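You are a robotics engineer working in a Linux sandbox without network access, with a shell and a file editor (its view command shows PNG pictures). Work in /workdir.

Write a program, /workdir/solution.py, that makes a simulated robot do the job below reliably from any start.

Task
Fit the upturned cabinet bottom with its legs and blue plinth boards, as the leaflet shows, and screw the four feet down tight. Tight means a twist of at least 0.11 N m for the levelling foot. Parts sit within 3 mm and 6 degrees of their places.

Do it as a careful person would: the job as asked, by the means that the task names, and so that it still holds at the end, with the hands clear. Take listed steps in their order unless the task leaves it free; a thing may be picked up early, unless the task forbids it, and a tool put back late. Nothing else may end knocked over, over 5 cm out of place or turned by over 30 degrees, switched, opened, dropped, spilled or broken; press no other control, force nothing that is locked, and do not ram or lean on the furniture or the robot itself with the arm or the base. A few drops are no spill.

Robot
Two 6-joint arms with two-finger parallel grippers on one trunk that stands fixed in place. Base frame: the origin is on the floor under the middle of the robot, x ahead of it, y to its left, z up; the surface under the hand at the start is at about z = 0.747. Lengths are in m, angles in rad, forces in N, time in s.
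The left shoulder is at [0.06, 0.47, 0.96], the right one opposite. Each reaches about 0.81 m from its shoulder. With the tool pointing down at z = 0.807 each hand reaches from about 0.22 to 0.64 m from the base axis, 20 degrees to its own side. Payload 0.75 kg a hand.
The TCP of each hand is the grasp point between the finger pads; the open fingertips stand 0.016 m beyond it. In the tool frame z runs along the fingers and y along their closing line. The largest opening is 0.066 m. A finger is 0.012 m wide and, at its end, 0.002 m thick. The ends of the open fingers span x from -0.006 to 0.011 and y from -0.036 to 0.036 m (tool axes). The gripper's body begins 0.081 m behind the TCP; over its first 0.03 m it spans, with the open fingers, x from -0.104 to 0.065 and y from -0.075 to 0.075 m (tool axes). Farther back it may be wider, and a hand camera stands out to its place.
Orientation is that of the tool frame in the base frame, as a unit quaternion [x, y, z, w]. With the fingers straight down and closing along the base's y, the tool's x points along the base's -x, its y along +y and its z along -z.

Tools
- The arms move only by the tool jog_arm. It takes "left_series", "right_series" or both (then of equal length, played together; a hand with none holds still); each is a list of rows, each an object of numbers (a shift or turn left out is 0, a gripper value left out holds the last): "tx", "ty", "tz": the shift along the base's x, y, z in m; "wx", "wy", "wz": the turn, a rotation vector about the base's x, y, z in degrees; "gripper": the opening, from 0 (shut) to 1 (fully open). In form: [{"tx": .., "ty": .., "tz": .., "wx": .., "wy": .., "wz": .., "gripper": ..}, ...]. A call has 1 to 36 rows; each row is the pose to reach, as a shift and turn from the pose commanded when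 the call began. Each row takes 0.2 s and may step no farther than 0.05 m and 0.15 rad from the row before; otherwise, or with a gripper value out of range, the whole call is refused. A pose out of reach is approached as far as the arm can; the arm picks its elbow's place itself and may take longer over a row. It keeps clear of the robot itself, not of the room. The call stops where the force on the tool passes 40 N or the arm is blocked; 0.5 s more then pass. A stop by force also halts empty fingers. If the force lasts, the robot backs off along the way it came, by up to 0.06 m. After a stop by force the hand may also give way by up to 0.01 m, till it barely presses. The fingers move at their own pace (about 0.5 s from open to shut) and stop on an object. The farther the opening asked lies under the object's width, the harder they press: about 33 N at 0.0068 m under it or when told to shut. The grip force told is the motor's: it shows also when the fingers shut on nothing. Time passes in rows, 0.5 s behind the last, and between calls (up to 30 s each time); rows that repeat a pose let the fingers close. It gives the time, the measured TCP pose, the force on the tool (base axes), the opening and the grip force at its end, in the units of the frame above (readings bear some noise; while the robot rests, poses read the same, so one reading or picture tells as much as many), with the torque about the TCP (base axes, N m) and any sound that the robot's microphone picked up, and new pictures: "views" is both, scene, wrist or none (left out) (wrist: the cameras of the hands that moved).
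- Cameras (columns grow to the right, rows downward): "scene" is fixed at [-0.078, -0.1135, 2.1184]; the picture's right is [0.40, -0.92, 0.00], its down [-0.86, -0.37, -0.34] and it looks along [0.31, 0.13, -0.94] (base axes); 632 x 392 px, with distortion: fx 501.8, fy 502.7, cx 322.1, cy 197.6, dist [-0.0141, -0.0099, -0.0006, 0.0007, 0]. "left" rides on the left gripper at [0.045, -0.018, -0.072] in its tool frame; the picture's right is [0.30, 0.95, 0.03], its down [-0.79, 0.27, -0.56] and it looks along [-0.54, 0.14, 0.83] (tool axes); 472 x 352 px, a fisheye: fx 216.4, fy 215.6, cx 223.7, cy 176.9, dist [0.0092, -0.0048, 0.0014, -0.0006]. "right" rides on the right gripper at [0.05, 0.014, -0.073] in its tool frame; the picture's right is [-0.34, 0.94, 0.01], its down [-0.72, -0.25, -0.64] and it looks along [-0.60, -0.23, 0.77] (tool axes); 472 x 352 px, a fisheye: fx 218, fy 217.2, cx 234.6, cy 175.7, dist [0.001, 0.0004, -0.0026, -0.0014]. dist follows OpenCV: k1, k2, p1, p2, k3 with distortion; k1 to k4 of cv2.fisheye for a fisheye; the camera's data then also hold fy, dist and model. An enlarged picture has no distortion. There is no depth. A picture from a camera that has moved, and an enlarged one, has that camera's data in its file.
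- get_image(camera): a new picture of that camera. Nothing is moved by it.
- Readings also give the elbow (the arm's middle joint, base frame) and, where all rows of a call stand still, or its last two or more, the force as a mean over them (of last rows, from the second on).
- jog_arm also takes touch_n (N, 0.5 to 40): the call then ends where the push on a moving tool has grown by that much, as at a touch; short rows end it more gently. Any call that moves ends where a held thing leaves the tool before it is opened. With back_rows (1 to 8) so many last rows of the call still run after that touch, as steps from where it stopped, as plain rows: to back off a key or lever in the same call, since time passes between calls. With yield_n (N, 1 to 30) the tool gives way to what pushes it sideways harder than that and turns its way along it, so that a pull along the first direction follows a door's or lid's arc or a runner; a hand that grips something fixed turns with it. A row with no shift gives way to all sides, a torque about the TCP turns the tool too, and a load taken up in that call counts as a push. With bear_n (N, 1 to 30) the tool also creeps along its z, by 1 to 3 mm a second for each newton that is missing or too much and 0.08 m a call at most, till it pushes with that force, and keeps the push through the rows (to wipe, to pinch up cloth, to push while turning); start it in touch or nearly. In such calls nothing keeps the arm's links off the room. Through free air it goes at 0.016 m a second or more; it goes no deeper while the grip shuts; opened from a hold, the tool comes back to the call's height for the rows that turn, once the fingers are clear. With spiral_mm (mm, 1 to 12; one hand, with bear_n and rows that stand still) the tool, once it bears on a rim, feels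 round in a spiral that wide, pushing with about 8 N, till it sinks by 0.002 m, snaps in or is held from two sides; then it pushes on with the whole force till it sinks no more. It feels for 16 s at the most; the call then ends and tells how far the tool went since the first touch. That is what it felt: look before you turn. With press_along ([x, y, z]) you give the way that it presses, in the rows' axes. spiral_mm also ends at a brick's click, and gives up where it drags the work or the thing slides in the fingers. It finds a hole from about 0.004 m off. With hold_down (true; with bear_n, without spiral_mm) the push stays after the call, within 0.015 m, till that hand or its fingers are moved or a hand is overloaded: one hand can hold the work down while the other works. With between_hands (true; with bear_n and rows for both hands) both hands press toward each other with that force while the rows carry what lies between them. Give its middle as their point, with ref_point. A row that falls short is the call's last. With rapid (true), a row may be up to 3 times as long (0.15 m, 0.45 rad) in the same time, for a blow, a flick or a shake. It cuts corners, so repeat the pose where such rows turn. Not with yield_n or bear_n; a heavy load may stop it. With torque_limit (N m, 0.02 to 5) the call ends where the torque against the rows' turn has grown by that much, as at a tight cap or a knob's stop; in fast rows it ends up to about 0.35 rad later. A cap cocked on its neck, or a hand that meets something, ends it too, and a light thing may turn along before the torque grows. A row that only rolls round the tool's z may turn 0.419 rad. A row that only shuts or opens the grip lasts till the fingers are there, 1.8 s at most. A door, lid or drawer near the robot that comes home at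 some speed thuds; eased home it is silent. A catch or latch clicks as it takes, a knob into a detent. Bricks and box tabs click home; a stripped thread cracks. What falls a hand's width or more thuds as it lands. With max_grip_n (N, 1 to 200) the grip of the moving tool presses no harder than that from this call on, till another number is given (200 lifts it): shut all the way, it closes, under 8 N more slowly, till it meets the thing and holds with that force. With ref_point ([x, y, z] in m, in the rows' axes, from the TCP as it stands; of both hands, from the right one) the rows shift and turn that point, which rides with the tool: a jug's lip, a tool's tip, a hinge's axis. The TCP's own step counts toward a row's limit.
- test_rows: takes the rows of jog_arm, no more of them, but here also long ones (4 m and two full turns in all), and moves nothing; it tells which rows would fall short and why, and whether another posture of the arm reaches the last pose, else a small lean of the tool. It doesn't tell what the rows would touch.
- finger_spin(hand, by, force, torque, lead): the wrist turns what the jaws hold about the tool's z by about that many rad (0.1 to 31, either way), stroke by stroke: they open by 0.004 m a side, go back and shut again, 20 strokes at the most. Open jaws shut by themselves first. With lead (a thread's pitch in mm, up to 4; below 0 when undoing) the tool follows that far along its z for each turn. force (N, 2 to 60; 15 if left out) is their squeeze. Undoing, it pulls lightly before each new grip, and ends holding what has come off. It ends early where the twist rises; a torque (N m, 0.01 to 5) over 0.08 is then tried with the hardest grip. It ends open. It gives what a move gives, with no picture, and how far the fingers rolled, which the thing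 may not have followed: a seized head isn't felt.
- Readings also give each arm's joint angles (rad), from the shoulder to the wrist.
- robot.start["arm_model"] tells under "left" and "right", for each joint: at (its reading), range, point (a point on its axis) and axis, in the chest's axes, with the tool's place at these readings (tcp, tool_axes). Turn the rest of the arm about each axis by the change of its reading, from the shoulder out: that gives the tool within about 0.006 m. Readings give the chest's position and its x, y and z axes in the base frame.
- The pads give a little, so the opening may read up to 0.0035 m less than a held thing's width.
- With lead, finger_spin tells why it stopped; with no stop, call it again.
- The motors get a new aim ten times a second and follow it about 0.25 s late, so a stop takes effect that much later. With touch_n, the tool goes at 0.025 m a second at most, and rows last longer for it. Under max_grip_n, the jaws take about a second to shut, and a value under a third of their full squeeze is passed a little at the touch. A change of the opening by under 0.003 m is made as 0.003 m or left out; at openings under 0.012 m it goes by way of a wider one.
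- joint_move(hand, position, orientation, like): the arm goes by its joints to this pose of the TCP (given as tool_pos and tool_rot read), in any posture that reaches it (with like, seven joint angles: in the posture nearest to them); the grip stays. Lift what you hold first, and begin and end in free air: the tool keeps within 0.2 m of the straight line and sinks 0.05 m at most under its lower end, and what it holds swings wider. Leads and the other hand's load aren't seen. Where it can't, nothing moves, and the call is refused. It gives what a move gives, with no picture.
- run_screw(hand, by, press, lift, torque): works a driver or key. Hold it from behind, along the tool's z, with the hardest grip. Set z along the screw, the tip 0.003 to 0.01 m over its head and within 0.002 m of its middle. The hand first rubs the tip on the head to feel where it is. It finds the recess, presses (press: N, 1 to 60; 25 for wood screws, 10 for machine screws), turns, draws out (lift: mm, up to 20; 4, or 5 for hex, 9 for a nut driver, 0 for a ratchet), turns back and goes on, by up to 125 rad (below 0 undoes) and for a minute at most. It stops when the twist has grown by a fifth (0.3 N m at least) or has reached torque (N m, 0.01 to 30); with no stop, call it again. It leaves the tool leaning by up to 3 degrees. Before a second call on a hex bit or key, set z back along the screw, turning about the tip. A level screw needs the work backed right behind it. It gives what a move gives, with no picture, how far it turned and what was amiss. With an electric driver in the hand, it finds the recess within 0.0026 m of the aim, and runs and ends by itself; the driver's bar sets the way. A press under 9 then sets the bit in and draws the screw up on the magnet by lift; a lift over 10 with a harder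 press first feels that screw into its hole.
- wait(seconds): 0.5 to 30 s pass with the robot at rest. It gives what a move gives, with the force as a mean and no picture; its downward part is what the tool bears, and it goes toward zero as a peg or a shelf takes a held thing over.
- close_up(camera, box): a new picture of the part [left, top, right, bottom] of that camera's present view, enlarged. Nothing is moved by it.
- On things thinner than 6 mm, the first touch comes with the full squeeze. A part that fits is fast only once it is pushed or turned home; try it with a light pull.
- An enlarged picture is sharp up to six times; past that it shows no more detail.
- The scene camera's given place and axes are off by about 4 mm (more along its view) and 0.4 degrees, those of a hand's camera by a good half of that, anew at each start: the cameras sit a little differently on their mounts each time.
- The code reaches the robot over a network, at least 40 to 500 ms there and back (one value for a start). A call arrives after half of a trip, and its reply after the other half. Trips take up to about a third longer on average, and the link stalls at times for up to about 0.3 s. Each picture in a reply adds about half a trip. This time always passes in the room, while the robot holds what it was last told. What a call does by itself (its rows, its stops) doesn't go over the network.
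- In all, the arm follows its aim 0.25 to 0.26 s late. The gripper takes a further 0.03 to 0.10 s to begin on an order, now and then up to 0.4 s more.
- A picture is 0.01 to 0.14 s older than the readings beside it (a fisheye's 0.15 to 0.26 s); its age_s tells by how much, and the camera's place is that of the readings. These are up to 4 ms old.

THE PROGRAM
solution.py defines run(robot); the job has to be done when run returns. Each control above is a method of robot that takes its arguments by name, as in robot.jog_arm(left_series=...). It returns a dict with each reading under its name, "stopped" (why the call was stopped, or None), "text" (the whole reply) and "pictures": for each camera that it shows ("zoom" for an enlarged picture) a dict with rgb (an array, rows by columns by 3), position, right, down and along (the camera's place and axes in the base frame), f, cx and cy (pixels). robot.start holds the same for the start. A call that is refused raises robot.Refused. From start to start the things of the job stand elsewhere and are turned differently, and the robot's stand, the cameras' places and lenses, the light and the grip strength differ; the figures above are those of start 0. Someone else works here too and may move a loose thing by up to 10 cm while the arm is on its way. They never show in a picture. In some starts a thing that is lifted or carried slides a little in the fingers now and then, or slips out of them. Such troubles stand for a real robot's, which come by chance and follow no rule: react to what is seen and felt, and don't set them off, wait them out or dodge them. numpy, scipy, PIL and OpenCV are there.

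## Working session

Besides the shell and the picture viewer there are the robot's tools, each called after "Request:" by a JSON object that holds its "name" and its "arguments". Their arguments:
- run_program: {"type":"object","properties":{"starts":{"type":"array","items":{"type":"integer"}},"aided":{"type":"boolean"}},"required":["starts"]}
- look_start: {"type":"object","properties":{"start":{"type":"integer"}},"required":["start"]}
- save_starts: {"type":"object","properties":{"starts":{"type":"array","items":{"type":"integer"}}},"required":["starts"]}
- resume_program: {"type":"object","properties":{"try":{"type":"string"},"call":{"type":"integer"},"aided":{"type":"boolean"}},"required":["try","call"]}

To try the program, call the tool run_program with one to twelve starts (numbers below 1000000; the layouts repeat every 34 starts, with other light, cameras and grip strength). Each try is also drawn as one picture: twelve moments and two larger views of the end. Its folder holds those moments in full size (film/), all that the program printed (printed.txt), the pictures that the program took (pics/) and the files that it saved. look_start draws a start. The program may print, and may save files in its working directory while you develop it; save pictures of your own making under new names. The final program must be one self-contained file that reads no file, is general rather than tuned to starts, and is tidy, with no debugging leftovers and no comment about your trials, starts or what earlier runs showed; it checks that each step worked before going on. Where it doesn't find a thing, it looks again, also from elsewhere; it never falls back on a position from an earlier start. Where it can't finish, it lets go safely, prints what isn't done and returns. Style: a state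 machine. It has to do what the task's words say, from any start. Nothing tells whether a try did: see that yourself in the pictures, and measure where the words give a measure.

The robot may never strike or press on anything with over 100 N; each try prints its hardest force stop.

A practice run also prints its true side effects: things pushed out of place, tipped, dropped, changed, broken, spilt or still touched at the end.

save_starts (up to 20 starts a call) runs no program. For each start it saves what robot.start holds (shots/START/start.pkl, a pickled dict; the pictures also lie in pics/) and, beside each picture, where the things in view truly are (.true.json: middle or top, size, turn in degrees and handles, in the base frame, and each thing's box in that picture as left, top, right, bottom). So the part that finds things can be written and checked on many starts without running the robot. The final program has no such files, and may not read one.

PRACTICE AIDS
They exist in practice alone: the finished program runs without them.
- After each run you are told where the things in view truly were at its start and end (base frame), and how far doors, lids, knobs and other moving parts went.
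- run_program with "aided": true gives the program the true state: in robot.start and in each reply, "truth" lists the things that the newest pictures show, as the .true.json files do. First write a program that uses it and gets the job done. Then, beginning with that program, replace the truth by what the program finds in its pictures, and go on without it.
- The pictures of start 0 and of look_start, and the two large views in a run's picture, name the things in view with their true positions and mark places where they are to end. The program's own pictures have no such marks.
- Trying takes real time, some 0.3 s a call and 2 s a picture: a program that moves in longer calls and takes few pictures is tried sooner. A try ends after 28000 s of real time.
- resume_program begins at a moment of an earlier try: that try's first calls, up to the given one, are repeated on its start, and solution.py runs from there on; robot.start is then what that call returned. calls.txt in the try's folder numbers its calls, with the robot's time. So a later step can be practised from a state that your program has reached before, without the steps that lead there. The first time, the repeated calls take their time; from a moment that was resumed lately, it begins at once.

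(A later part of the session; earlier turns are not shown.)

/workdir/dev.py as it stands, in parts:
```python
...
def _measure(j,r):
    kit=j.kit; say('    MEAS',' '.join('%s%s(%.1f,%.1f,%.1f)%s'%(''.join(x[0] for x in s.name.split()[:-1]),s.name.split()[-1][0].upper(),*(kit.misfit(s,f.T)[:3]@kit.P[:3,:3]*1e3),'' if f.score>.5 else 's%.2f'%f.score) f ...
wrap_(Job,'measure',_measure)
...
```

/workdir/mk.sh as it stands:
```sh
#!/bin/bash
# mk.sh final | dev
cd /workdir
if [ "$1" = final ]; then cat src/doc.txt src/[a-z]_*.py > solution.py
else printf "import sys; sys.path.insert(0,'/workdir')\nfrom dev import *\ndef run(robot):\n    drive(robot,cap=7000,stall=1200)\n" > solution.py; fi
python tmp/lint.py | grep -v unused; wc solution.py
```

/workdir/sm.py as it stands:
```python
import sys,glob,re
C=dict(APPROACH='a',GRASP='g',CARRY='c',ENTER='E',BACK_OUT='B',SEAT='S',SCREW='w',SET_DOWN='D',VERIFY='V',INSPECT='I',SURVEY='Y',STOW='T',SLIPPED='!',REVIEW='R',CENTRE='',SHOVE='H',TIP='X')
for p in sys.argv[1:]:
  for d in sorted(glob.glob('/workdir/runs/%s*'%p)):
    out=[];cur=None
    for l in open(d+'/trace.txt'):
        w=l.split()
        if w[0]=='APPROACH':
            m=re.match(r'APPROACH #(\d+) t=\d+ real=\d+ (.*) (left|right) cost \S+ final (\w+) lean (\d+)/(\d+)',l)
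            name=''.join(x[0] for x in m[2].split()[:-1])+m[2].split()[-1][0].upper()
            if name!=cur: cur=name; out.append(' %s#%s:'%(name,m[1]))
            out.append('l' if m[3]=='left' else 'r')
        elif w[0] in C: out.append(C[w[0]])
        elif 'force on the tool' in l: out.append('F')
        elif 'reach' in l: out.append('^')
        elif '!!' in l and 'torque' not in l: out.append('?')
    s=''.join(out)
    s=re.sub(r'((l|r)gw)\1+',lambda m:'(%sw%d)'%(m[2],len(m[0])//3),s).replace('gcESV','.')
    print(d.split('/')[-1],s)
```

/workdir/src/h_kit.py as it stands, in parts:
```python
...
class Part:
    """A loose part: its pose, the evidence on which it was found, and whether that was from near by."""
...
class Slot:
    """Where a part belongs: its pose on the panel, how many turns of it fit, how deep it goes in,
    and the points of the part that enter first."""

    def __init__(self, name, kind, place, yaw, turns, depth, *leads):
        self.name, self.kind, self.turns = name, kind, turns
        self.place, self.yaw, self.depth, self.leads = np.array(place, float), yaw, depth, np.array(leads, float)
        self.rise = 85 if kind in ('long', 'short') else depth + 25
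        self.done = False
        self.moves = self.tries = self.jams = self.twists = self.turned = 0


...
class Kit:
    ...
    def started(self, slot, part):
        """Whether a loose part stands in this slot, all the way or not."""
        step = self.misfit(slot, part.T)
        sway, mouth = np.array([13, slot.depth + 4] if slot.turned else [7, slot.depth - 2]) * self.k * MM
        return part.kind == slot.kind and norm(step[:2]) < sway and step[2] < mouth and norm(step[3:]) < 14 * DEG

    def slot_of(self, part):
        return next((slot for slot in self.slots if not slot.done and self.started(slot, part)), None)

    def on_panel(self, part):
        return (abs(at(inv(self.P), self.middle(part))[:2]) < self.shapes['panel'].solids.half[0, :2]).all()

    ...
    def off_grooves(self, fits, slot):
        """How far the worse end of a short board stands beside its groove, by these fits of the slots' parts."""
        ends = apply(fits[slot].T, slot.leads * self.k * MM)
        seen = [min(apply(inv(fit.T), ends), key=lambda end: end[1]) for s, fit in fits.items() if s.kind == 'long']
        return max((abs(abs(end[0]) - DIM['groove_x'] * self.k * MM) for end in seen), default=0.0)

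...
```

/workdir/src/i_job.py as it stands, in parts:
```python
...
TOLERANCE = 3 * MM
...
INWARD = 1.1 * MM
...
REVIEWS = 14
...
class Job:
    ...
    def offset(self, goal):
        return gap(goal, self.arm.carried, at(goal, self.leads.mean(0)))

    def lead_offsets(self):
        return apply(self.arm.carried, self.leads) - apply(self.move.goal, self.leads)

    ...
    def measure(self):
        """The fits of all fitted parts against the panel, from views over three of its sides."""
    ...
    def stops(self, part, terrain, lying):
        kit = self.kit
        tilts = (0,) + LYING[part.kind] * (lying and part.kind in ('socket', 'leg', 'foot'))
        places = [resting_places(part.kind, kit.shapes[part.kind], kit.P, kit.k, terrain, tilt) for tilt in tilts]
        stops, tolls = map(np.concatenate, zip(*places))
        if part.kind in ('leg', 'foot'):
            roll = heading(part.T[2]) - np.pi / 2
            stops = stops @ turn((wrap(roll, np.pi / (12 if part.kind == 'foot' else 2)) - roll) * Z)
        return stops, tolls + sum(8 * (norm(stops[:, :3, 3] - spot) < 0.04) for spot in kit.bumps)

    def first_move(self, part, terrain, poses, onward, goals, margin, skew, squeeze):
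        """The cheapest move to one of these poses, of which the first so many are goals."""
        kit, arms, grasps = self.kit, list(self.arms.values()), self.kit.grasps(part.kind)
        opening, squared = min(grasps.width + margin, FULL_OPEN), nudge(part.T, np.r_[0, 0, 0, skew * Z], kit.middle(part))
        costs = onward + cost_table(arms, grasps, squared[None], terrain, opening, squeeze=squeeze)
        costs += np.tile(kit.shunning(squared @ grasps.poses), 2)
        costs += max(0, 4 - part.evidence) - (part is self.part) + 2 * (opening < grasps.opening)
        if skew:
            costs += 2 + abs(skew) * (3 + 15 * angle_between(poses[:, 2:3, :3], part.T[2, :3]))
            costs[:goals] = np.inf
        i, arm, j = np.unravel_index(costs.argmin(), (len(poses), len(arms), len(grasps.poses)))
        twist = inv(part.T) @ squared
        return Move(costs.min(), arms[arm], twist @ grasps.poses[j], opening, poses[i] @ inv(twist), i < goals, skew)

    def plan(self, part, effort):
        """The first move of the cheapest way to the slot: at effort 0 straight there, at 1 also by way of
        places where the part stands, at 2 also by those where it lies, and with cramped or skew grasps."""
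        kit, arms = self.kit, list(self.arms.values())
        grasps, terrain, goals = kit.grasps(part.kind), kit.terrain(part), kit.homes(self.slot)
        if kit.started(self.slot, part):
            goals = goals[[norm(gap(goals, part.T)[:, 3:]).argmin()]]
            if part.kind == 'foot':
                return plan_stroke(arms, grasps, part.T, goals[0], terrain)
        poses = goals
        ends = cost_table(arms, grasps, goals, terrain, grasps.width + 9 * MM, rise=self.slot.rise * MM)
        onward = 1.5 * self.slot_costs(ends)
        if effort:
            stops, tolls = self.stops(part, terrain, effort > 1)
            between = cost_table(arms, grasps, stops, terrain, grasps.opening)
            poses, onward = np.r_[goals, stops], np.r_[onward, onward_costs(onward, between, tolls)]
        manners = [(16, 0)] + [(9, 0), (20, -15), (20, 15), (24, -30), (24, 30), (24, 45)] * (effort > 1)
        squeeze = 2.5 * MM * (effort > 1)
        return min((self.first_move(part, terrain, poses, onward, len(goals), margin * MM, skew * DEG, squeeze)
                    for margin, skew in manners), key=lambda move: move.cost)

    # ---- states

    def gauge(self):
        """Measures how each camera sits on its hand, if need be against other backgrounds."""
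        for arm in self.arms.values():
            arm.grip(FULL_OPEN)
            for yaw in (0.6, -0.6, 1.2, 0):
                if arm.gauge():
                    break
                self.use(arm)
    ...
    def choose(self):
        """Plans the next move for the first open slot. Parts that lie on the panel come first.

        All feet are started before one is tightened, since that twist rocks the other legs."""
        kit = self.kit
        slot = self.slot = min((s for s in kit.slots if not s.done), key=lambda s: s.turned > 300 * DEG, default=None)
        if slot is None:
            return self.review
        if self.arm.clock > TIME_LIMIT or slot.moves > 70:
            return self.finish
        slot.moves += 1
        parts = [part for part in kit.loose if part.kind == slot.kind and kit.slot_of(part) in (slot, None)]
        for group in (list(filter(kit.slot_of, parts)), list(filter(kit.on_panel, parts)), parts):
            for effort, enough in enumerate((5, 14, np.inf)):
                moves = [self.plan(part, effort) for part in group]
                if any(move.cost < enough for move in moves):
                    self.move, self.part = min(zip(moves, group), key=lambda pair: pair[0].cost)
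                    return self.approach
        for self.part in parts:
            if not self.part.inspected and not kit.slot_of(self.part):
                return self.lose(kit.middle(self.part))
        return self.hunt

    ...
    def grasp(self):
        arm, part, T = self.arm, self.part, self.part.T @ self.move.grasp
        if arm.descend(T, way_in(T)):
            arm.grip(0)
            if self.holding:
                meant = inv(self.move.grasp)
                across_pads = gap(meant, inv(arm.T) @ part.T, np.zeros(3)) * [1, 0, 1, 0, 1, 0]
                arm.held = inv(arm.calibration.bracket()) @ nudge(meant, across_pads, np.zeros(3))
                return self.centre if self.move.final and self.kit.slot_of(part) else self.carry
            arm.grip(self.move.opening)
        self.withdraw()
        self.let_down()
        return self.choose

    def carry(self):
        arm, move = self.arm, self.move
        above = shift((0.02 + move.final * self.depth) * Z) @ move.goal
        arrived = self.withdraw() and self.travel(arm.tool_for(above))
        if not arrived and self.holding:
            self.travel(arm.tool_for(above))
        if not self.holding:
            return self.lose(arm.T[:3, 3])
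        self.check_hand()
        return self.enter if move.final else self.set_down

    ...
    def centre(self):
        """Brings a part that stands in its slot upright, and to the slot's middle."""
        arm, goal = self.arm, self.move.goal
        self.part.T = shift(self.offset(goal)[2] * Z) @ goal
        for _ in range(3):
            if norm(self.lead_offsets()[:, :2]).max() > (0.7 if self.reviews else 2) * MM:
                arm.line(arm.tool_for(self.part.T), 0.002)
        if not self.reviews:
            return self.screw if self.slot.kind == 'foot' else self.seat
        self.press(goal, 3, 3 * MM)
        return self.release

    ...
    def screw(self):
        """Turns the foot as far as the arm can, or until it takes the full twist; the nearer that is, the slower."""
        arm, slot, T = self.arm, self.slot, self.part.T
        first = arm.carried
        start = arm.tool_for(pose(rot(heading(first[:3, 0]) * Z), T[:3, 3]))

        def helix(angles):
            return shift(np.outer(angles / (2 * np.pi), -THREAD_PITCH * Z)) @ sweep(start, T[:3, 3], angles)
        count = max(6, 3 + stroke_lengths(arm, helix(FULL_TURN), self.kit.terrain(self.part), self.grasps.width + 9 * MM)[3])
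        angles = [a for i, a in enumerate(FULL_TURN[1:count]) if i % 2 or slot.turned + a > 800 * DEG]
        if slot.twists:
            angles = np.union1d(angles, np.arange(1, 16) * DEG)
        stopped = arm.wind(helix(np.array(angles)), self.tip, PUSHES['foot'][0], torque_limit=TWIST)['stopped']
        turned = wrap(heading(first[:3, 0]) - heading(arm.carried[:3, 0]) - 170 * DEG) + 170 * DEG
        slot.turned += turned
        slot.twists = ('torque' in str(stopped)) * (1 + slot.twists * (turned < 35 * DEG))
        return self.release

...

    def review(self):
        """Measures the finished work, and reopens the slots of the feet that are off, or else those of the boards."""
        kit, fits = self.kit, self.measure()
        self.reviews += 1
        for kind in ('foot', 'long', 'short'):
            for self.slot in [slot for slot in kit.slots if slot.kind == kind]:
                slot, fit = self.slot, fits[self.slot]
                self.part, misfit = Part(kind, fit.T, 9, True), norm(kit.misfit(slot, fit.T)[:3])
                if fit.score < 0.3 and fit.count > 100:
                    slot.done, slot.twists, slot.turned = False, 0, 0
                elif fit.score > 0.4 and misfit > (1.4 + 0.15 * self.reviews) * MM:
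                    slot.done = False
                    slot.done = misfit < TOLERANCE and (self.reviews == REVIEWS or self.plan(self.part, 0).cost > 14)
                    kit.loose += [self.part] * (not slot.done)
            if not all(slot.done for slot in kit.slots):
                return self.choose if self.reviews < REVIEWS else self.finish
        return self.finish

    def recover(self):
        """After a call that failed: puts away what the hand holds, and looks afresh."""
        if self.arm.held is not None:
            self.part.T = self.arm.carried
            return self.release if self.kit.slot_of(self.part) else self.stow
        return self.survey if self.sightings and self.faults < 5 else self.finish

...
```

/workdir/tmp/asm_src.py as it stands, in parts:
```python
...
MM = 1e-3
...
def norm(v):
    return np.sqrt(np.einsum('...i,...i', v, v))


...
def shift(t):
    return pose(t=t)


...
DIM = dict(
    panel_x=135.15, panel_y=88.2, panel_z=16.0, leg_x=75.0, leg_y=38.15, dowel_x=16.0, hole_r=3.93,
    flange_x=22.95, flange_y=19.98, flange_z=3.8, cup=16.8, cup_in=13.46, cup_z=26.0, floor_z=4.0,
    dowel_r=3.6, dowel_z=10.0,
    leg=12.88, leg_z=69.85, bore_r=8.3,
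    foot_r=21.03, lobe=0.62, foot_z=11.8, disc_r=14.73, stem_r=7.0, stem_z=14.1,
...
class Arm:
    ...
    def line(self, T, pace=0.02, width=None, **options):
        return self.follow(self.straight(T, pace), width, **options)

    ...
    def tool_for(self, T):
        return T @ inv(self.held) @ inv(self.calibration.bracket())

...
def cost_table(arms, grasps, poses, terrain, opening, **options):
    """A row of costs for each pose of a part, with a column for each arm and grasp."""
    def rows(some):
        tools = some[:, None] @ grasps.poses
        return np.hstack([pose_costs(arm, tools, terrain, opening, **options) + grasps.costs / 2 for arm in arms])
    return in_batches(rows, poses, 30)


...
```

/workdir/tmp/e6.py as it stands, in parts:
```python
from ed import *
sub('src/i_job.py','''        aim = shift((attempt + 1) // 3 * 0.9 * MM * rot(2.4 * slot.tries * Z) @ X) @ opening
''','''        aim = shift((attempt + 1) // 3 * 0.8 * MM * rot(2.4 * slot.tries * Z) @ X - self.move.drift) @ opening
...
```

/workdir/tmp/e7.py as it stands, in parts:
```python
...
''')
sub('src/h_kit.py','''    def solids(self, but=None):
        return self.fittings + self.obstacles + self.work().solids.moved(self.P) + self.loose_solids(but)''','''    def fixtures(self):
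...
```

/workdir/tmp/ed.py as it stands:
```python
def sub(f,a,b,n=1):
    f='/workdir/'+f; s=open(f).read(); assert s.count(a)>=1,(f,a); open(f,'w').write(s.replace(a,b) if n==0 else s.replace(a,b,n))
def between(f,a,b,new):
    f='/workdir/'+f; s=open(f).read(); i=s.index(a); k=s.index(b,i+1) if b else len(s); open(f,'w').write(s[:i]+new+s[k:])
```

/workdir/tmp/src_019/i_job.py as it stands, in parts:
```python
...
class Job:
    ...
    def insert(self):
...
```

```bash
cd /workdir/tmp; python - <<'E'
from ed import *
f='src/i_job.py'; h='src/h_kit.py'
sub(h,'''    and the points of the part that enter first."""
''','''    and the points of the part that enter first.

    A short board is unhooked if it has left a groove; it is then put aside until the rest is right."""
''')
sub(h,"""        self.done = False
        self.moves = self.tries = self.jams = self.twists = self.turned = 0
""","""        self.done = self.unhooked = False
        self.moves = self.tries = self.jams = self.twists = self.turned = self.reopened = 0
""")
sub(h,"""        sway, mouth = np.array([13, slot.depth + 4] if slot.turned else [7, slot.depth - 2]) * self.k * MM
""","""        was_in = slot.turned or slot.unhooked
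        sway, mouth = np.array([13, slot.depth + 4] if was_in else [7, slot.depth - 2]) * self.k * MM
""")
sub(h,"""    def on_panel(self, part):""","""    def open_slots(self):
        taken = [self.slot_of(part) for part in self.loose]
        return [slot for slot in self.slots if not slot.done and (slot in taken or not slot.unhooked)]

    def reopen(self, slot, fit):
        \"\"\"Counts the part of a slot as loose again, or as gone if the fit doesn't show it.\"\"\"
        slot.done, slot.moves, slot.tries = False, min(slot.moves, 50), 0
        slot.reopened += 1
        if fit.score > 0.3:
            self.loose.append(Part(slot.kind, fit.T, 9, True))
        else:
            slot.twists = slot.turned = 0

    def on_panel(self, part):""")
sub(f,"slot = self.slot = min((s for s in kit.slots if not s.done), key","slot = self.slot = min(kit.open_slots(), key")
sub(f,"""        for group in (list(filter(kit.slot_of, parts)), list(filter(kit.on_panel, parts)), parts):
            for effort,""","""        for group in (list(filter(kit.slot_of, parts)), list(filter(kit.on_panel, parts)), parts):
            for effort,""")
sub(f,"""                    return self.approach
        for self.part in parts:""","""                    return self.approach
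            if slot.unhooked:
                slot.unhooked = False
                return self.choose
        for self.part in parts:""")
sub(f,"""        return stops, tolls + sum(""","""        tolls = tolls + 8 * self.slot.unhooked * (stops[:, 2, 3] > kit.P[2, 3] - 5 * MM)
        return stops, tolls + sum(""")
sub(f,"""        costs = onward + cost_table(arms, grasps, squared[None], terrain, opening, squeeze=squeeze)
""","""        rise = self.slot.rise * MM if self.slot.unhooked else 0.05
        costs = onward + cost_table(arms, grasps, squared[None], terrain, opening, rise=rise, squeeze=squeeze)
""")
sub(f,"""            costs[:goals] = np.inf
""","""        if skew or self.slot.unhooked:
            costs[:goals] = np.inf
""")
sub(f,"""        manners = [(16, 0)] + [(9, 0), (20, -15), (20, 15), (24, -30), (24, 30), (24, 45)] * (effort > 1)
""","""        skewed = [(20, -15), (20, 15), (24, -30), (24, 30), (24, 45)] * (not self.slot.unhooked)
        manners = [(16, 0)] + ([(9, 0)] + skewed) * (effort > 1)
""")
sub(f,"""                return self.centre if self.move.final and self.kit.slot_of(part) else self.carry
""","""                if not self.kit.slot_of(part):
                    return self.carry
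                return self.centre if self.move.final else self.lift_out
""")
sub(f,"""    def carry(self):""","""    def lift_out(self):
        \"\"\"Draws the part out of its slot in stages, each of them aimed anew.\"\"\"
        start = self.arm.T
        for rise in np.linspace(0, self.depth + 8 * MM, 6)[1:]:
            self.arm.line(shift(rise * Z) @ start, 0.005)
        return self.carry

    def carry(self):""")
sub(f,"""        self.part.T = shift(self.offset(goal)[2] * Z) @ goal
        for _ in range(3):
            if norm(self.lead_offsets()[:, :2]).max() > (0.7 if self.reviews else 2) * MM:
                arm.line(arm.tool_for(self.part.T), 0.002)
        if not self.reviews:
""","""        height = self.offset(goal)[2]
        self.part.T = shift(height * Z) @ goal
        touch_up = self.slot.reopened and (self.slot.twists > 1 if self.slot.kind == 'foot' else height < 3 * MM)
        for _ in range(3):
            if norm(self.lead_offsets()[:, :2]).max() > (0.7 if touch_up else 2) * MM:
                arm.line(arm.tool_for(self.part.T), 0.002)
        if not touch_up:
""")
sub(f,'''the nearer that is, the slower."""
        arm, slot, T = self.arm, self.slot, self.part.T
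        first = arm.carried
''','''the nearer that is, the slower.

        The leg is held a little inward, so that its long board stays closed on the short ones."""
        arm, slot, first = self.arm, self.slot, self.arm.carried
        T = shift(-INWARD * np.sign(slot.place[1]) * self.kit.P[:3, 1]) @ self.part.T
''')
between(f,"    def review(self):","    def recover(self):",'''    def review(self):
        """Measures the work, and reopens the slots of unhooked boards, or else of the feet, or else of the boards."""
        kit, fits = self.kit, self.measure()
        self.reviews += 1
        for slot, fit in fits.items():
            slot.unhooked = (slot.kind == 'short' and fit.score > 0.35 and self.reviews < REVIEWS - 4
                             and kit.off_grooves(fits, slot) > (1.7 + 0.3 * slot.reopened) * MM)
        off = [slot for slot in fits if slot.unhooked]
        for kind in ('foot', 'long', 'short'):
            off = off or [slot for slot in fits if slot.kind == kind and self.wants_work(slot, fits[slot])]
        for slot in kit.slots:
            slot.unhooked = slot.unhooked and bool(off) and self.reviews < REVIEWS - 2
            if slot in off:
                kit.reopen(slot, fits[slot])
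        return self.choose if kit.open_slots() and self.reviews < REVIEWS else self.finish

''')
sub(f,"""    # ---- states
""",'''    def wants_work(self, slot, fit):
        """Whether a fitted part is gone, or off its place; the oftener it was put right, the less is asked of it."""
        if fit.score < 0.4:
            return fit.score < 0.3 and fit.count > 100
        step = self.kit.misfit(slot, fit.T)
        misfit = norm(step[:3])
        if misfit > TOLERANCE or self.reviews == REVIEWS:
            return misfit > TOLERANCE
        if slot.kind == 'long' and any(other.unhooked for other in self.kit.slots):
            misfit += (0.3 + DIM['groove_x'] * abs(step[5])) * MM
        if misfit < (1.55 + 0.3 * slot.reopened) * MM:
            return False
        self.slot, slot.done = slot, False
        cost = self.plan(Part(slot.kind, fit.T, 9, True), 0).cost
        slot.done = True
        return cost < 14

    # ---- states
''')
E
cd ..; ./mk.sh dev; sed -i "s/C=dict(/C=dict(LIFT_OUT='O',/" sm.py
```

```text
undefined x in top
undefined y in top
unknown attrs {'joint_move'}
never used set() lines 2454 longest 128
  4  10 113 solution.py
```

```bash
cd /workdir; printf "import sys; sys.path.insert(0,'/workdir')\nfrom dev import *\ndef run(robot):\n    asm.INWARD=-2.2e-3\n    drive(robot,cap=7000,stall=1200)\n" > solution.py; python - <<'E'
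import sys; sys.path.insert(0,'/workdir/tmp')
from ed import *
sub('dev.py',"""'' if f.score>.5 else 's%.2f'%f.score) for s,f in r.items()""","""('' if f.score>.5 else 's%.2f'%f.score)+('G%.1f'%(kit.off_grooves(r,s)*1e3) if s.kind=='short' else '')) for s,f in r.items()""")
E
```

```text
(no output)
```

Request:
{"name": "run_program", "arguments": {"starts": [50,18,19,23], "aided": true}}

```text
start 50: the program ran to its end; ended at 4997 s after 1866 calls; force stops 0; side effects: none; picture: runs/040_start50/film.png
truly, at the start (base frame, m): leg socket middle [0.351, 0.266, 0.776], turned 176.0 degrees; square leg middle [0.361, -0.084, 0.794], turned 176.0 degrees; leg socket middle [0.368, 0.154, 0.777], turned 81.0 degrees; square leg middle [0.423, -0.088, 0.794], turned 86.0 degrees; leg socket middle [0.362, 0.067, 0.777], turned 93.0 degrees; square leg middle [0.485, -0.092, 0.794], turned 86.0 degrees; leg socket middle [0.358, -0.006, 0.777], turned 68.0 degrees; square leg middle [0.597, -0.061, 0.792], turned -161.0 degrees; long plinth board middle [0.529, 0.274, 0.792], turned -1.0 degrees; short plinth board middle [0.385, -0.217, 0.792], turned 176.0 degrees; long plinth board middle [0.504, 0.395, 0.792], turned -150.0 degrees; short plinth board middle [0.537, -0.227, 0.792], turned 176.0 degrees; levelling foot middle [0.357, -0.152, 0.775], turned 86.0 degrees; levelling foot middle [0.63, -0.17, 0.76], turned -101.0 degrees; levelling foot middle [0.48, -0.159, 0.775], turned -101.0 degrees; levelling foot middle [0.542, -0.163, 0.775], turned -166.0 degrees
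truly, at the end (base frame, m): leg socket middle [0.541, 0.162, 0.781], turned -94.0 degrees; leg socket middle [0.469, 0.167, 0.78], turned 86.0 degrees; leg socket middle [0.46, 0.026, 0.78], turned 85.0 degrees; leg socket middle [0.531, 0.021, 0.781], turned 86.0 degrees; long plinth board middle [0.455, 0.097, 0.806], turned -94.0 degrees; short plinth board middle [0.495, -0.015, 0.806], turned -179.0 degrees; long plinth board middle [0.546, 0.092, 0.806], turned 86.0 degrees; short plinth board middle [0.351, 0.339, 0.792], turned -94.0 degrees; levelling foot middle [0.542, 0.162, 0.842], turned -173.0 degrees; levelling foot middle [0.46, 0.026, 0.842], turned 9.0 degrees; levelling foot middle [0.469, 0.167, 0.842], turned -33.0 degrees; levelling foot middle [0.533, 0.022, 0.842], turned -49.0 degrees
14 done; reviews 1 real 6701 flB(1.1,-1.0,0.1) nlB(-0.1,0.5,0.1) rsB(-3.6,-2.2,0.1) flF(0.1,-1.1,0.3)t1 frF(1.0,-1.6,0.3)t1 nlF(0.1,0.2,0.3) nrF(0.0,-0.4,0.3)

start 18: the program ran to its end; ended at 2418 s after 1247 calls; force stops 0; side effects: none; picture: runs/040_start18/film.png
truly, at the start (base frame, m): leg socket middle [0.308, 0.211, 0.78], turned 97.0 degrees; square leg middle [0.354, -0.091, 0.798], turned 97.0 degrees; leg socket middle [0.323, 0.118, 0.78], turned 103.0 degrees; square leg middle [0.417, -0.083, 0.798], turned -171.0 degrees; leg socket middle [0.329, 0.055, 0.78], turned 103.0 degrees; square leg middle [0.48, -0.075, 0.798], turned 95.0 degrees; leg socket middle [0.335, -0.012, 0.78], turned 97.0 degrees; square leg middle [0.608, -0.088, 0.796], turned -178.0 degrees; long plinth board middle [0.399, 0.312, 0.796], turned 6.0 degrees; short plinth board middle [0.403, -0.22, 0.796], turned -173.0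 degrees; long plinth board middle [0.351, 0.471, 0.796], turned 61.0 degrees; short plinth board middle [0.558, -0.201, 0.796], turned -173.0 degrees; levelling foot middle [0.362, -0.159, 0.779], turned -95.0 degrees; levelling foot middle [0.425, -0.151, 0.779], turned -106.0 degrees; levelling foot middle [0.488, -0.144, 0.779], turned 44.0 degrees; levelling foot middle [0.551, -0.136, 0.779], turned 58.0 degrees
truly, at the end (base frame, m): leg socket middle [0.431, 0.04, 0.784], turned 96.0 degrees; square leg middle [0.486, 0.192, 0.814], turned 96.0 degrees; leg socket middle [0.414, 0.183, 0.784], turned 97.0 degrees; square leg middle [0.504, 0.049, 0.814], turned -175.0 degrees; leg socket middle [0.486, 0.192, 0.784], turned 96.0 degrees; square leg middle [0.413, 0.184, 0.814], turned 97.0 degrees; leg socket middle [0.504, 0.049, 0.784], turned 96.0 degrees; square leg middle [0.431, 0.041, 0.814], turned -83.0 degrees; long plinth board middle [0.413, 0.112, 0.81], turned -83.0 degrees; short plinth board middle [0.444, 0.223, 0.81], turned 6.0 degrees; long plinth board middle [0.504, 0.122, 0.81], turned 96.0 degrees; short plinth board middle [0.471, 0.01, 0.81], turned -174.0 degrees; levelling foot middle [0.486, 0.192, 0.847], turned -69.0 degrees; levelling foot middle [0.413, 0.184, 0.847], turned -56.0 degrees; levelling foot middle [0.504, 0.049, 0.847], turned 138.0 degrees; levelling foot middle [0.431, 0.041, 0.847], turned 67.0 degrees
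16 done; reviews 2 real 3524 flB(0.4,0.0,0.2) nlB(1.6,0.2,0.2) lsB(0.4,1.6,0.2) rsB(0.9,0.8,0.2) flF(0.1,0.3,0.7) frF(-0.0,-0.1,0.7) nlF(1.1,0.5,0.7) nrF(0.9,0.1,0.7)

start 19: the program ran to its end; ended at 2369 s after 1171 calls; force stops 0; side effects: none; picture: runs/040_start19/film.png
truly, at the start (base frame, m): leg socket middle [0.311, 0.409, 0.777], turned 156.0 degrees; square leg middle [0.292, -0.008, 0.796], turned 99.0 degrees; leg socket middle [0.255, 0.222, 0.778], turned 97.0 degrees; square leg middle [0.356, 0.0, 0.796], turned 97.0 degrees; leg socket middle [0.417, 0.382, 0.777], turned 25.0 degrees; square leg middle [0.42, 0.008, 0.796], turned 3.0 degrees; leg socket middle [0.274, 0.071, 0.778], turned 97.0 degrees; square leg middle [0.539, 0.063, 0.794], turned 18.0 degrees; long plinth board middle [0.362, 0.576, 0.794], turned -4.0 degrees; short plinth board middle [0.343, -0.138, 0.794], turned -173.0 degrees; long plinth board middle [0.334, 0.481, 0.794], turned 7.0 degrees; short plinth board middle [0.499, -0.119, 0.794], turned -173.0 degrees; levelling foot middle [0.301, -0.077, 0.776], turned 161.0 degrees; levelling foot middle [0.365, -0.069, 0.776], turned 78.0 degrees; levelling foot middle [0.428, -0.061, 0.776], turned 42.0 degrees; levelling foot middle [0.578, -0.144, 0.772], turned -6.0 degrees
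truly, at the end (base frame, m): leg socket middle [0.371, 0.125, 0.782], turned -84.0 degrees; square leg middle [0.427, 0.278, 0.812], turned -174.0 degrees; leg socket middle [0.353, 0.27, 0.782], turned 97.0 degrees; square leg middle [0.444, 0.134, 0.812], turned 96.0 degrees; leg socket middle [0.427, 0.278, 0.782], turned 97.0 degrees; square leg middle [0.354, 0.27, 0.812], turned 97.0 degrees; leg socket middle [0.444, 0.134, 0.782], turned 96.0 degrees; square leg middle [0.371, 0.125, 0.812], turned 6.0 degrees; long plinth board middle [0.445, 0.206, 0.808], turned 96.0 degrees; short plinth board middle [0.387, 0.309, 0.808], turned 6.0 degrees; long plinth board middle [0.353, 0.196, 0.808], turned -84.0 degrees; short plinth board middle [0.411, 0.093, 0.808], turned 6.0 degrees; levelling foot middle [0.427, 0.278, 0.845], turned -83.0 degrees; levelling foot middle [0.444, 0.134, 0.845], turned -37.0 degrees; levelling foot middle [0.354, 0.27, 0.845], turned -86.0 degrees; levelling foot middle [0.371, 0.125, 0.845], turned 147.0 degrees
16 done; reviews 3 real 3345 flB(-1.3,-0.3,-0.2) nlB(-0.3,-0.1,-0.2) lsB(-0.9,-1.1,-0.2) rsB(-0.7,0.8,-0.2) flF(-0.4,-0.1,-0.2) frF(0.1,0.2,-0.2) nlF(0.3,-0.7,-0.2) nrF(-0.1,-0.3,-0.2)

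start 23: the program ran to its end; ended at 3002 s after 1359 calls; force stops 0; side effects: pb socket1 on the floor; pb foot1 on the floor; pb leg2 on the floor; pb long0 on the floor; picture: runs/040_start23/film.png
truly, at the start (base frame, m): leg socket middle [0.487, 0.389, 0.786], turned 91.0 degrees; square leg middle [0.606, -0.045, 0.803], turned 89.0 degrees; leg socket middle [0.319, 0.133, 0.787], turned 24.0 degrees; square leg middle [0.584, -0.12, 0.803], turned -61.0 degrees; leg socket middle [0.334, 0.0, 0.787], turned 86.0 degrees; square leg middle [0.482, -0.19, 0.803], turned -102.0 degrees; leg socket middle [0.329, -0.093, 0.787], turned -112.0 degrees; square leg middle [0.603, 0.039, 0.803], turned -33.0 degrees; long plinth board middle [0.442, 0.247, 0.803], turned 0.0 degrees; short plinth board middle [0.376, -0.289, 0.803], turned 0.0 degrees; long plinth board middle [0.401, 0.426, 0.803], turned 74.0 degrees; short plinth board middle [0.536, -0.289, 0.803], turned -180.0 degrees; levelling foot middle [0.341, -0.222, 0.785], turned -107.0 degrees; levelling foot middle [0.406, -0.222, 0.785], turned -58.0 degrees; levelling foot middle [0.563, -0.328, 0.781], turned 68.0 degrees; levelling foot middle [0.586, -0.236, 0.781], turned 157.0 degrees
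truly, at the end (base frame, m): leg socket middle [0.511, 0.123, 0.791], turned 90.0 degrees; square leg middle [0.363, 0.014, 0.787], turned 0.0 degrees; square leg middle [0.517, -0.026, 0.823], turned -88.0 degrees; leg socket middle [0.437, -0.026, 0.791], turned 91.0 degrees; square leg middle [-0.065, 0.373, 0.041], turned -26.0 degrees; leg socket middle [0.513, -0.026, 0.793], turned 90.0 degrees; square leg middle [0.512, 0.122, 0.822], turned 1.0 degrees; long plinth board middle [-0.037, 0.441, 0.033], turned 69.0 degrees; short plinth board middle [0.477, -0.103, 0.787], turned -1.0 degrees; long plinth board middle [0.524, 0.048, 0.818], turned 92.0 degrees; short plinth board middle [0.474, 0.165, 0.818], turned -5.0 degrees; levelling foot middle [0.512, 0.122, 0.861], turned -133.0 degrees; levelling foot middle [0.366, -0.028, 0.789], turned -169.0 degrees; levelling foot middle [0.521, -0.026, 0.863], turned -163.0 degrees; used sanding disc middle [0.595, 0.549, 0.857], turned -90.0 degrees; grinder pad middle [0.595, 0.549, 0.851], turned to 0.0 degrees (shut 0.0, open 360.0)
truly, parts that move: grinder pad turns from 0 (shut) to 360 (open) degrees: 0 at the start, 0 to 0 on the way, 0 at the end
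DEV ABORT choose 1359
12 done; reviews 0 real 4028
```

```bash
cd /workdir; python sm.py 040; for s in 50 18 19; do echo $s; grep -E "MEAS|TRUE" runs/040_start$s/trace.txt | tail -7 | cut -c1-220; done; uptime; ps aux --sort=-%cpu | head -5 | cut -c1-150
```

```text
040_start18 Y flS#21:l. frS#53:l. nlS#87:l. nrS#118:l. flL#152:l. frL#190:l. nlL#227:rgcDl. nrL#285:rr. flB#325:l.lgSVlgSV nlB#397:l. lsB#431:rgcDl.lgSV rsB#528:r. flF#578:rgcDlgcEwlgw frF#653:rgcDlgcEwlgwl(lw2) nlF#773:rgcDlgcEwlgw nrF#842:rgcEwlgw flF#895:(lw4)V frF#952:lgw^l(lw6)V nlF#1082:(lw4)V nrF#1137:(lw4)VR flF#1210:lgVR
040_start19 Y flS#22:lgcESBESBESBEBESBEBEBEBETcDl. frS#208:l. nlS#236:lgcEBEBESV nrS#284:l. flL#314:l. frL#344:l. nlL#379:l. nrL#410:l. flB#444:lgc?IlIl. nlB#503:l. lsB#538:rgcDl. rsB#608:rgcDl. flF#675:lgcEwlgw frF#723:lgcEwlgw nlF#770:lgcEwlgw nrF#818:rgcDlgcEwlgw flF#892:(lw3)V frF#934:(lw3)V nlF#975:(lw3)V nrF#1014:(lw3)VR flF#1074:lgVlgV nlF#1104:lgVR lsB#1138:lgVR
040_start23 Y flS#21:l.lglgSV frS#87:r. nlS#123:lgcEBESV nrS#170:rgr. flL#216:l. frL#252:r. nlL#290:rgcDl. nrL#345:rrg^rgcDIr. flB#423:l. nlB#461:l. lsB#499:rgcDl. rsB#574:r.rgSVrgSV flF#661:rgcDlgcEwlgw frF#738:rgcEw(rw3) nlF#830:rgcDlgcEwlgw nrF#902:rgcEBEBEBEBETcDTcDIrgcEwrIrI?YIIYIIIIYIIYIIIIYIIYIIIIYIIYIIII
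040_start50 Y flS#21:ll. frS#58:lgcEBESV nlS#105:l. nrS#134:llglgcEBESV flL#188:l. frL#225:lgcEBEBEBESV nlL#304:rgcDl. nrL#365:rgcEBESV flB#419:l. nlB#457:l. lsB#488:rgcDl. rsB#556:rgcEBEBEBETcDrgcEBEBETcDlgcETcDlgcETcDl. flF#810:lgcEwlgw frF#860:rgcEw(lw4) nlF#952:rgcDlgcEBEBEw(lw2) nrF#1073:rgcEw(lw3) flF#1150:(lw3)V frF#1195:(lw9)V nlF#1314:(lw3)V nrF#1352:(lw7)VR lsB#1463:lgO?cIYlgOcDIIIYIIIIIYIIIYIIIIIYIIIYIIIIIYIIIYIIIII
50
    TRUE flB(-0.3,0.9,-0.2) nlB(-0.4,2.5,-0.2) lsB(-3.5,-1.0,-0.2) rsB(-4.0,1.0,-0.2) flF(-0.3,-0.2,0.0) frF(0.6,0.4,4.0) nlF(-0.3,3.1,4.0)t2 nrF(0.4,6.8,5.0)t5
    TRUE flB(1.0,-2.1,-0.9) nlB(-1.1,3.6,-0.9) lsB(-3.5,-0.3,-0.9) rsB(-4.7,2.2,-0.9) flF(0.4,-6.9,0.3)t6 frF(0.5,-1.2,-0.7) nlF(-0.6,2.7,3.3)t2 nrF(-0.5,8.4,5.3)t7
    TRUE flB(0.8,-1.4,-0.4)t1 nlB(0.2,1.5,-0.4) lsB(-3.1,-3.8,-0.4) rsB(-4.8,1.2,-0.4) flF(0.3,-5.4,0.8)t4 frF(1.2,-0.2,-0.2) nlF(-0.2,0.3,-0.2) nrF(-0.3,6.4,4.8)t5
    TRUE flB(0.0,-1.7,0.1) nlB(0.1,-0.3,0.1) lsB(-4.2,-3.9,0.1) rsB(-4.5,-1.7,0.1) flF(-1.0,-4.1,1.3)t3 frF(0.0,-2.2,0.3)t2 nlF(0.1,0.2,0.3) nrF(0.2,0.0,0.3)
    MEAS flB(0.0,-2.1,-0.0) nlB(0.3,-0.1,-0.0) lsB(-2.9,-3.5,-0.0)G6.0 rsB(-4.4,-2.0,-0.0)G9.5 flF(-0.8,-4.3,0.1) frF(0.7,-2.5,0.0) nlF(0.6,0.2,0.1) nrF(0.4,0.3,0.0)
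    TRUE flB(0.0,-1.7,0.1) nlB(0.1,-0.3,0.1) lsB(-4.2,-3.9,0.1) rsB(-4.5,-1.7,0.1) flF(-1.0,-4.1,1.3)t3 frF(0.0,-2.2,0.3)t2 nlF(0.1,0.2,0.3) nrF(0.2,0.0,0.3)
18
    TRUE flB(0.6,-0.9,-0.6)t1 nlB(0.5,1.2,-0.6) lsB(-1.1,0.4,-0.6) rsB(0.2,1.2,-0.6) flF(-0.5,-5.2,1.0)t4 frF(0.5,0.5,-0.0) nlF(-0.4,-0.0,-0.0) nrF(-0.5,4.8,7.0)t4
    TRUE flB(0.3,-1.8,-0.3) nlB(0.9,-0.8,-0.3) lsB(-0.5,-1.6,-0.3) rsB(-0.1,0.1,-0.3) flF(0.2,-6.1,1.2)t5 frF(0.2,0.4,0.2) nlF(0.2,-1.0,0.2)t1 nrF(0.6,-0.5,0.2)
    MEAS flB(0.4,-1.4,-0.0) nlB(0.7,-0.6,-0.0) lsB(0.1,-1.2,-0.0)G0.5 rsB(0.3,0.2,-0.0)G0.3 flF(-0.5,-6.7,0.1) frF(0.5,-0.0,0.0) nlF(0.3,-0.8,0.1) nrF(0.4,-0.2,0.1)
    TRUE flB(0.3,-1.8,-0.3) nlB(0.9,-0.8,-0.3) lsB(-0.5,-1.6,-0.3) rsB(-0.1,0.1,-0.3) flF(0.2,-6.1,1.2)t5 frF(0.2,0.4,0.2) nlF(0.2,-1.0,0.2)t1 nrF(0.6,-0.5,0.2)
    TRUE flB(0.4,0.0,0.2) nlB(1.6,0.2,0.2) lsB(0.4,1.6,0.2) rsB(0.9,0.8,0.2) flF(0.1,0.3,0.7) frF(-0.0,-0.1,0.7) nlF(1.1,0.5,0.7) nrF(0.9,0.1,0.7)
    MEAS flB(0.3,-0.1,-0.0) nlB(1.1,0.6,0.0) lsB(0.0,1.5,0.0)G1.0 rsB(0.4,0.4,-0.0)G0.5 flF(-0.1,-0.2,0.1) frF(0.1,-0.3,0.1) nlF(0.3,0.1,0.1) nrF(0.5,-0.0,0.1)
    TRUE flB(0.4,0.0,0.2) nlB(1.6,0.2,0.2) lsB(0.4,1.6,0.2) rsB(0.9,0.8,0.2) flF(0.1,0.3,0.7) frF(-0.0,-0.1,0.7) nlF(1.1,0.5,0.7) nrF(0.9,0.1,0.7)
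19
    TRUE flB(-1.2,-0.1,-0.5)t1 nlB(0.5,-0.9,-0.5) lsB(0.2,-1.7,-0.5) rsB(-0.8,0.8,-0.5) flF(-0.2,0.3,-0.5) frF(0.1,0.2,-0.5) nlF(0.2,-2.2,0.5)t2 nrF(-0.3,-0.2,-0.5)
    TRUE flB(-0.2,-0.2,-0.5) nlB(0.5,-0.9,-0.5) lsB(0.2,-1.7,-0.5) rsB(-0.8,0.8,-0.5) flF(-0.3,-0.7,-0.5)t1 frF(0.1,0.2,-0.5) nlF(0.2,-2.2,0.5)t2 nrF(-0.3,-0.2,-0.5)
    TRUE flB(-0.3,-0.4,-0.2)t1 nlB(0.7,-0.2,-0.2) lsB(-0.0,-2.2,-0.2) rsB(-0.7,0.8,-0.2) flF(-0.4,-0.1,-0.2) frF(0.1,0.2,-0.2) nlF(0.3,-0.7,-0.2) nrF(-0.1,-0.3,-0.2)
    MEAS flB(-0.3,0.0,-0.0) nlB(0.7,-0.6,-0.0) lsB(-0.1,-1.7,0.0)G0.6 rsB(-0.3,0.6,-0.0)G0.4 flF(-0.5,-0.4,0.1) frF(0.3,0.2,0.1) nlF(0.4,-0.5,0.0) nrF(0.1,-0.0,0.1)
    TRUE flB(-0.3,-0.4,-0.2)t1 nlB(0.7,-0.2,-0.2) lsB(-0.0,-2.2,-0.2) rsB(-0.7,0.8,-0.2) flF(-0.4,-0.1,-0.2) frF(0.1,0.2,-0.2) nlF(0.3,-0.7,-0.2) nrF(-0.1,-0.3,-0.2)
    MEAS flB(-0.6,0.0,-0.0) nlB(0.1,-0.6,0.0) lsB(-0.5,-1.3,0.0)G0.3 rsB(-0.3,0.7,-0.0)G0.2 flF(-0.4,-0.2,0.1) frF(0.4,0.3,0.1) nlF(0.5,-0.5,0.0) nrF(0.0,0.0,0.1)
    TRUE flB(-1.3,-0.3,-0.2) nlB(-0.3,-0.1,-0.2) lsB(-0.9,-1.1,-0.2) rsB(-0.7,0.8,-0.2) flF(-0.4,-0.1,-0.2) frF(0.1,0.2,-0.2) nlF(0.3,-0.7,-0.2) nrF(-0.1,-0.3,-0.2)
 05:16:57 up  7:52,  0 users,  load average: 0.14, 0.26, 0.27
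USER       PID %CPU %MEM    VSZ   RSS TTY      STAT START   TIME COMMAND
root         1  0.4  0.3  65268 13208 ?        S<Ll Jan04   2:15 /process_api --firecracker-init --addr 0.0.0.0:2024 --max-ws-buffer-size 32768 --bloc
root      3454  0.2  0.0      0     0 ?        I    Jan04   0:58 [kdamond.0]
root        46  0.0  0.0      0     0 ?        SN   Jan04   0:07 [khugepaged]
```

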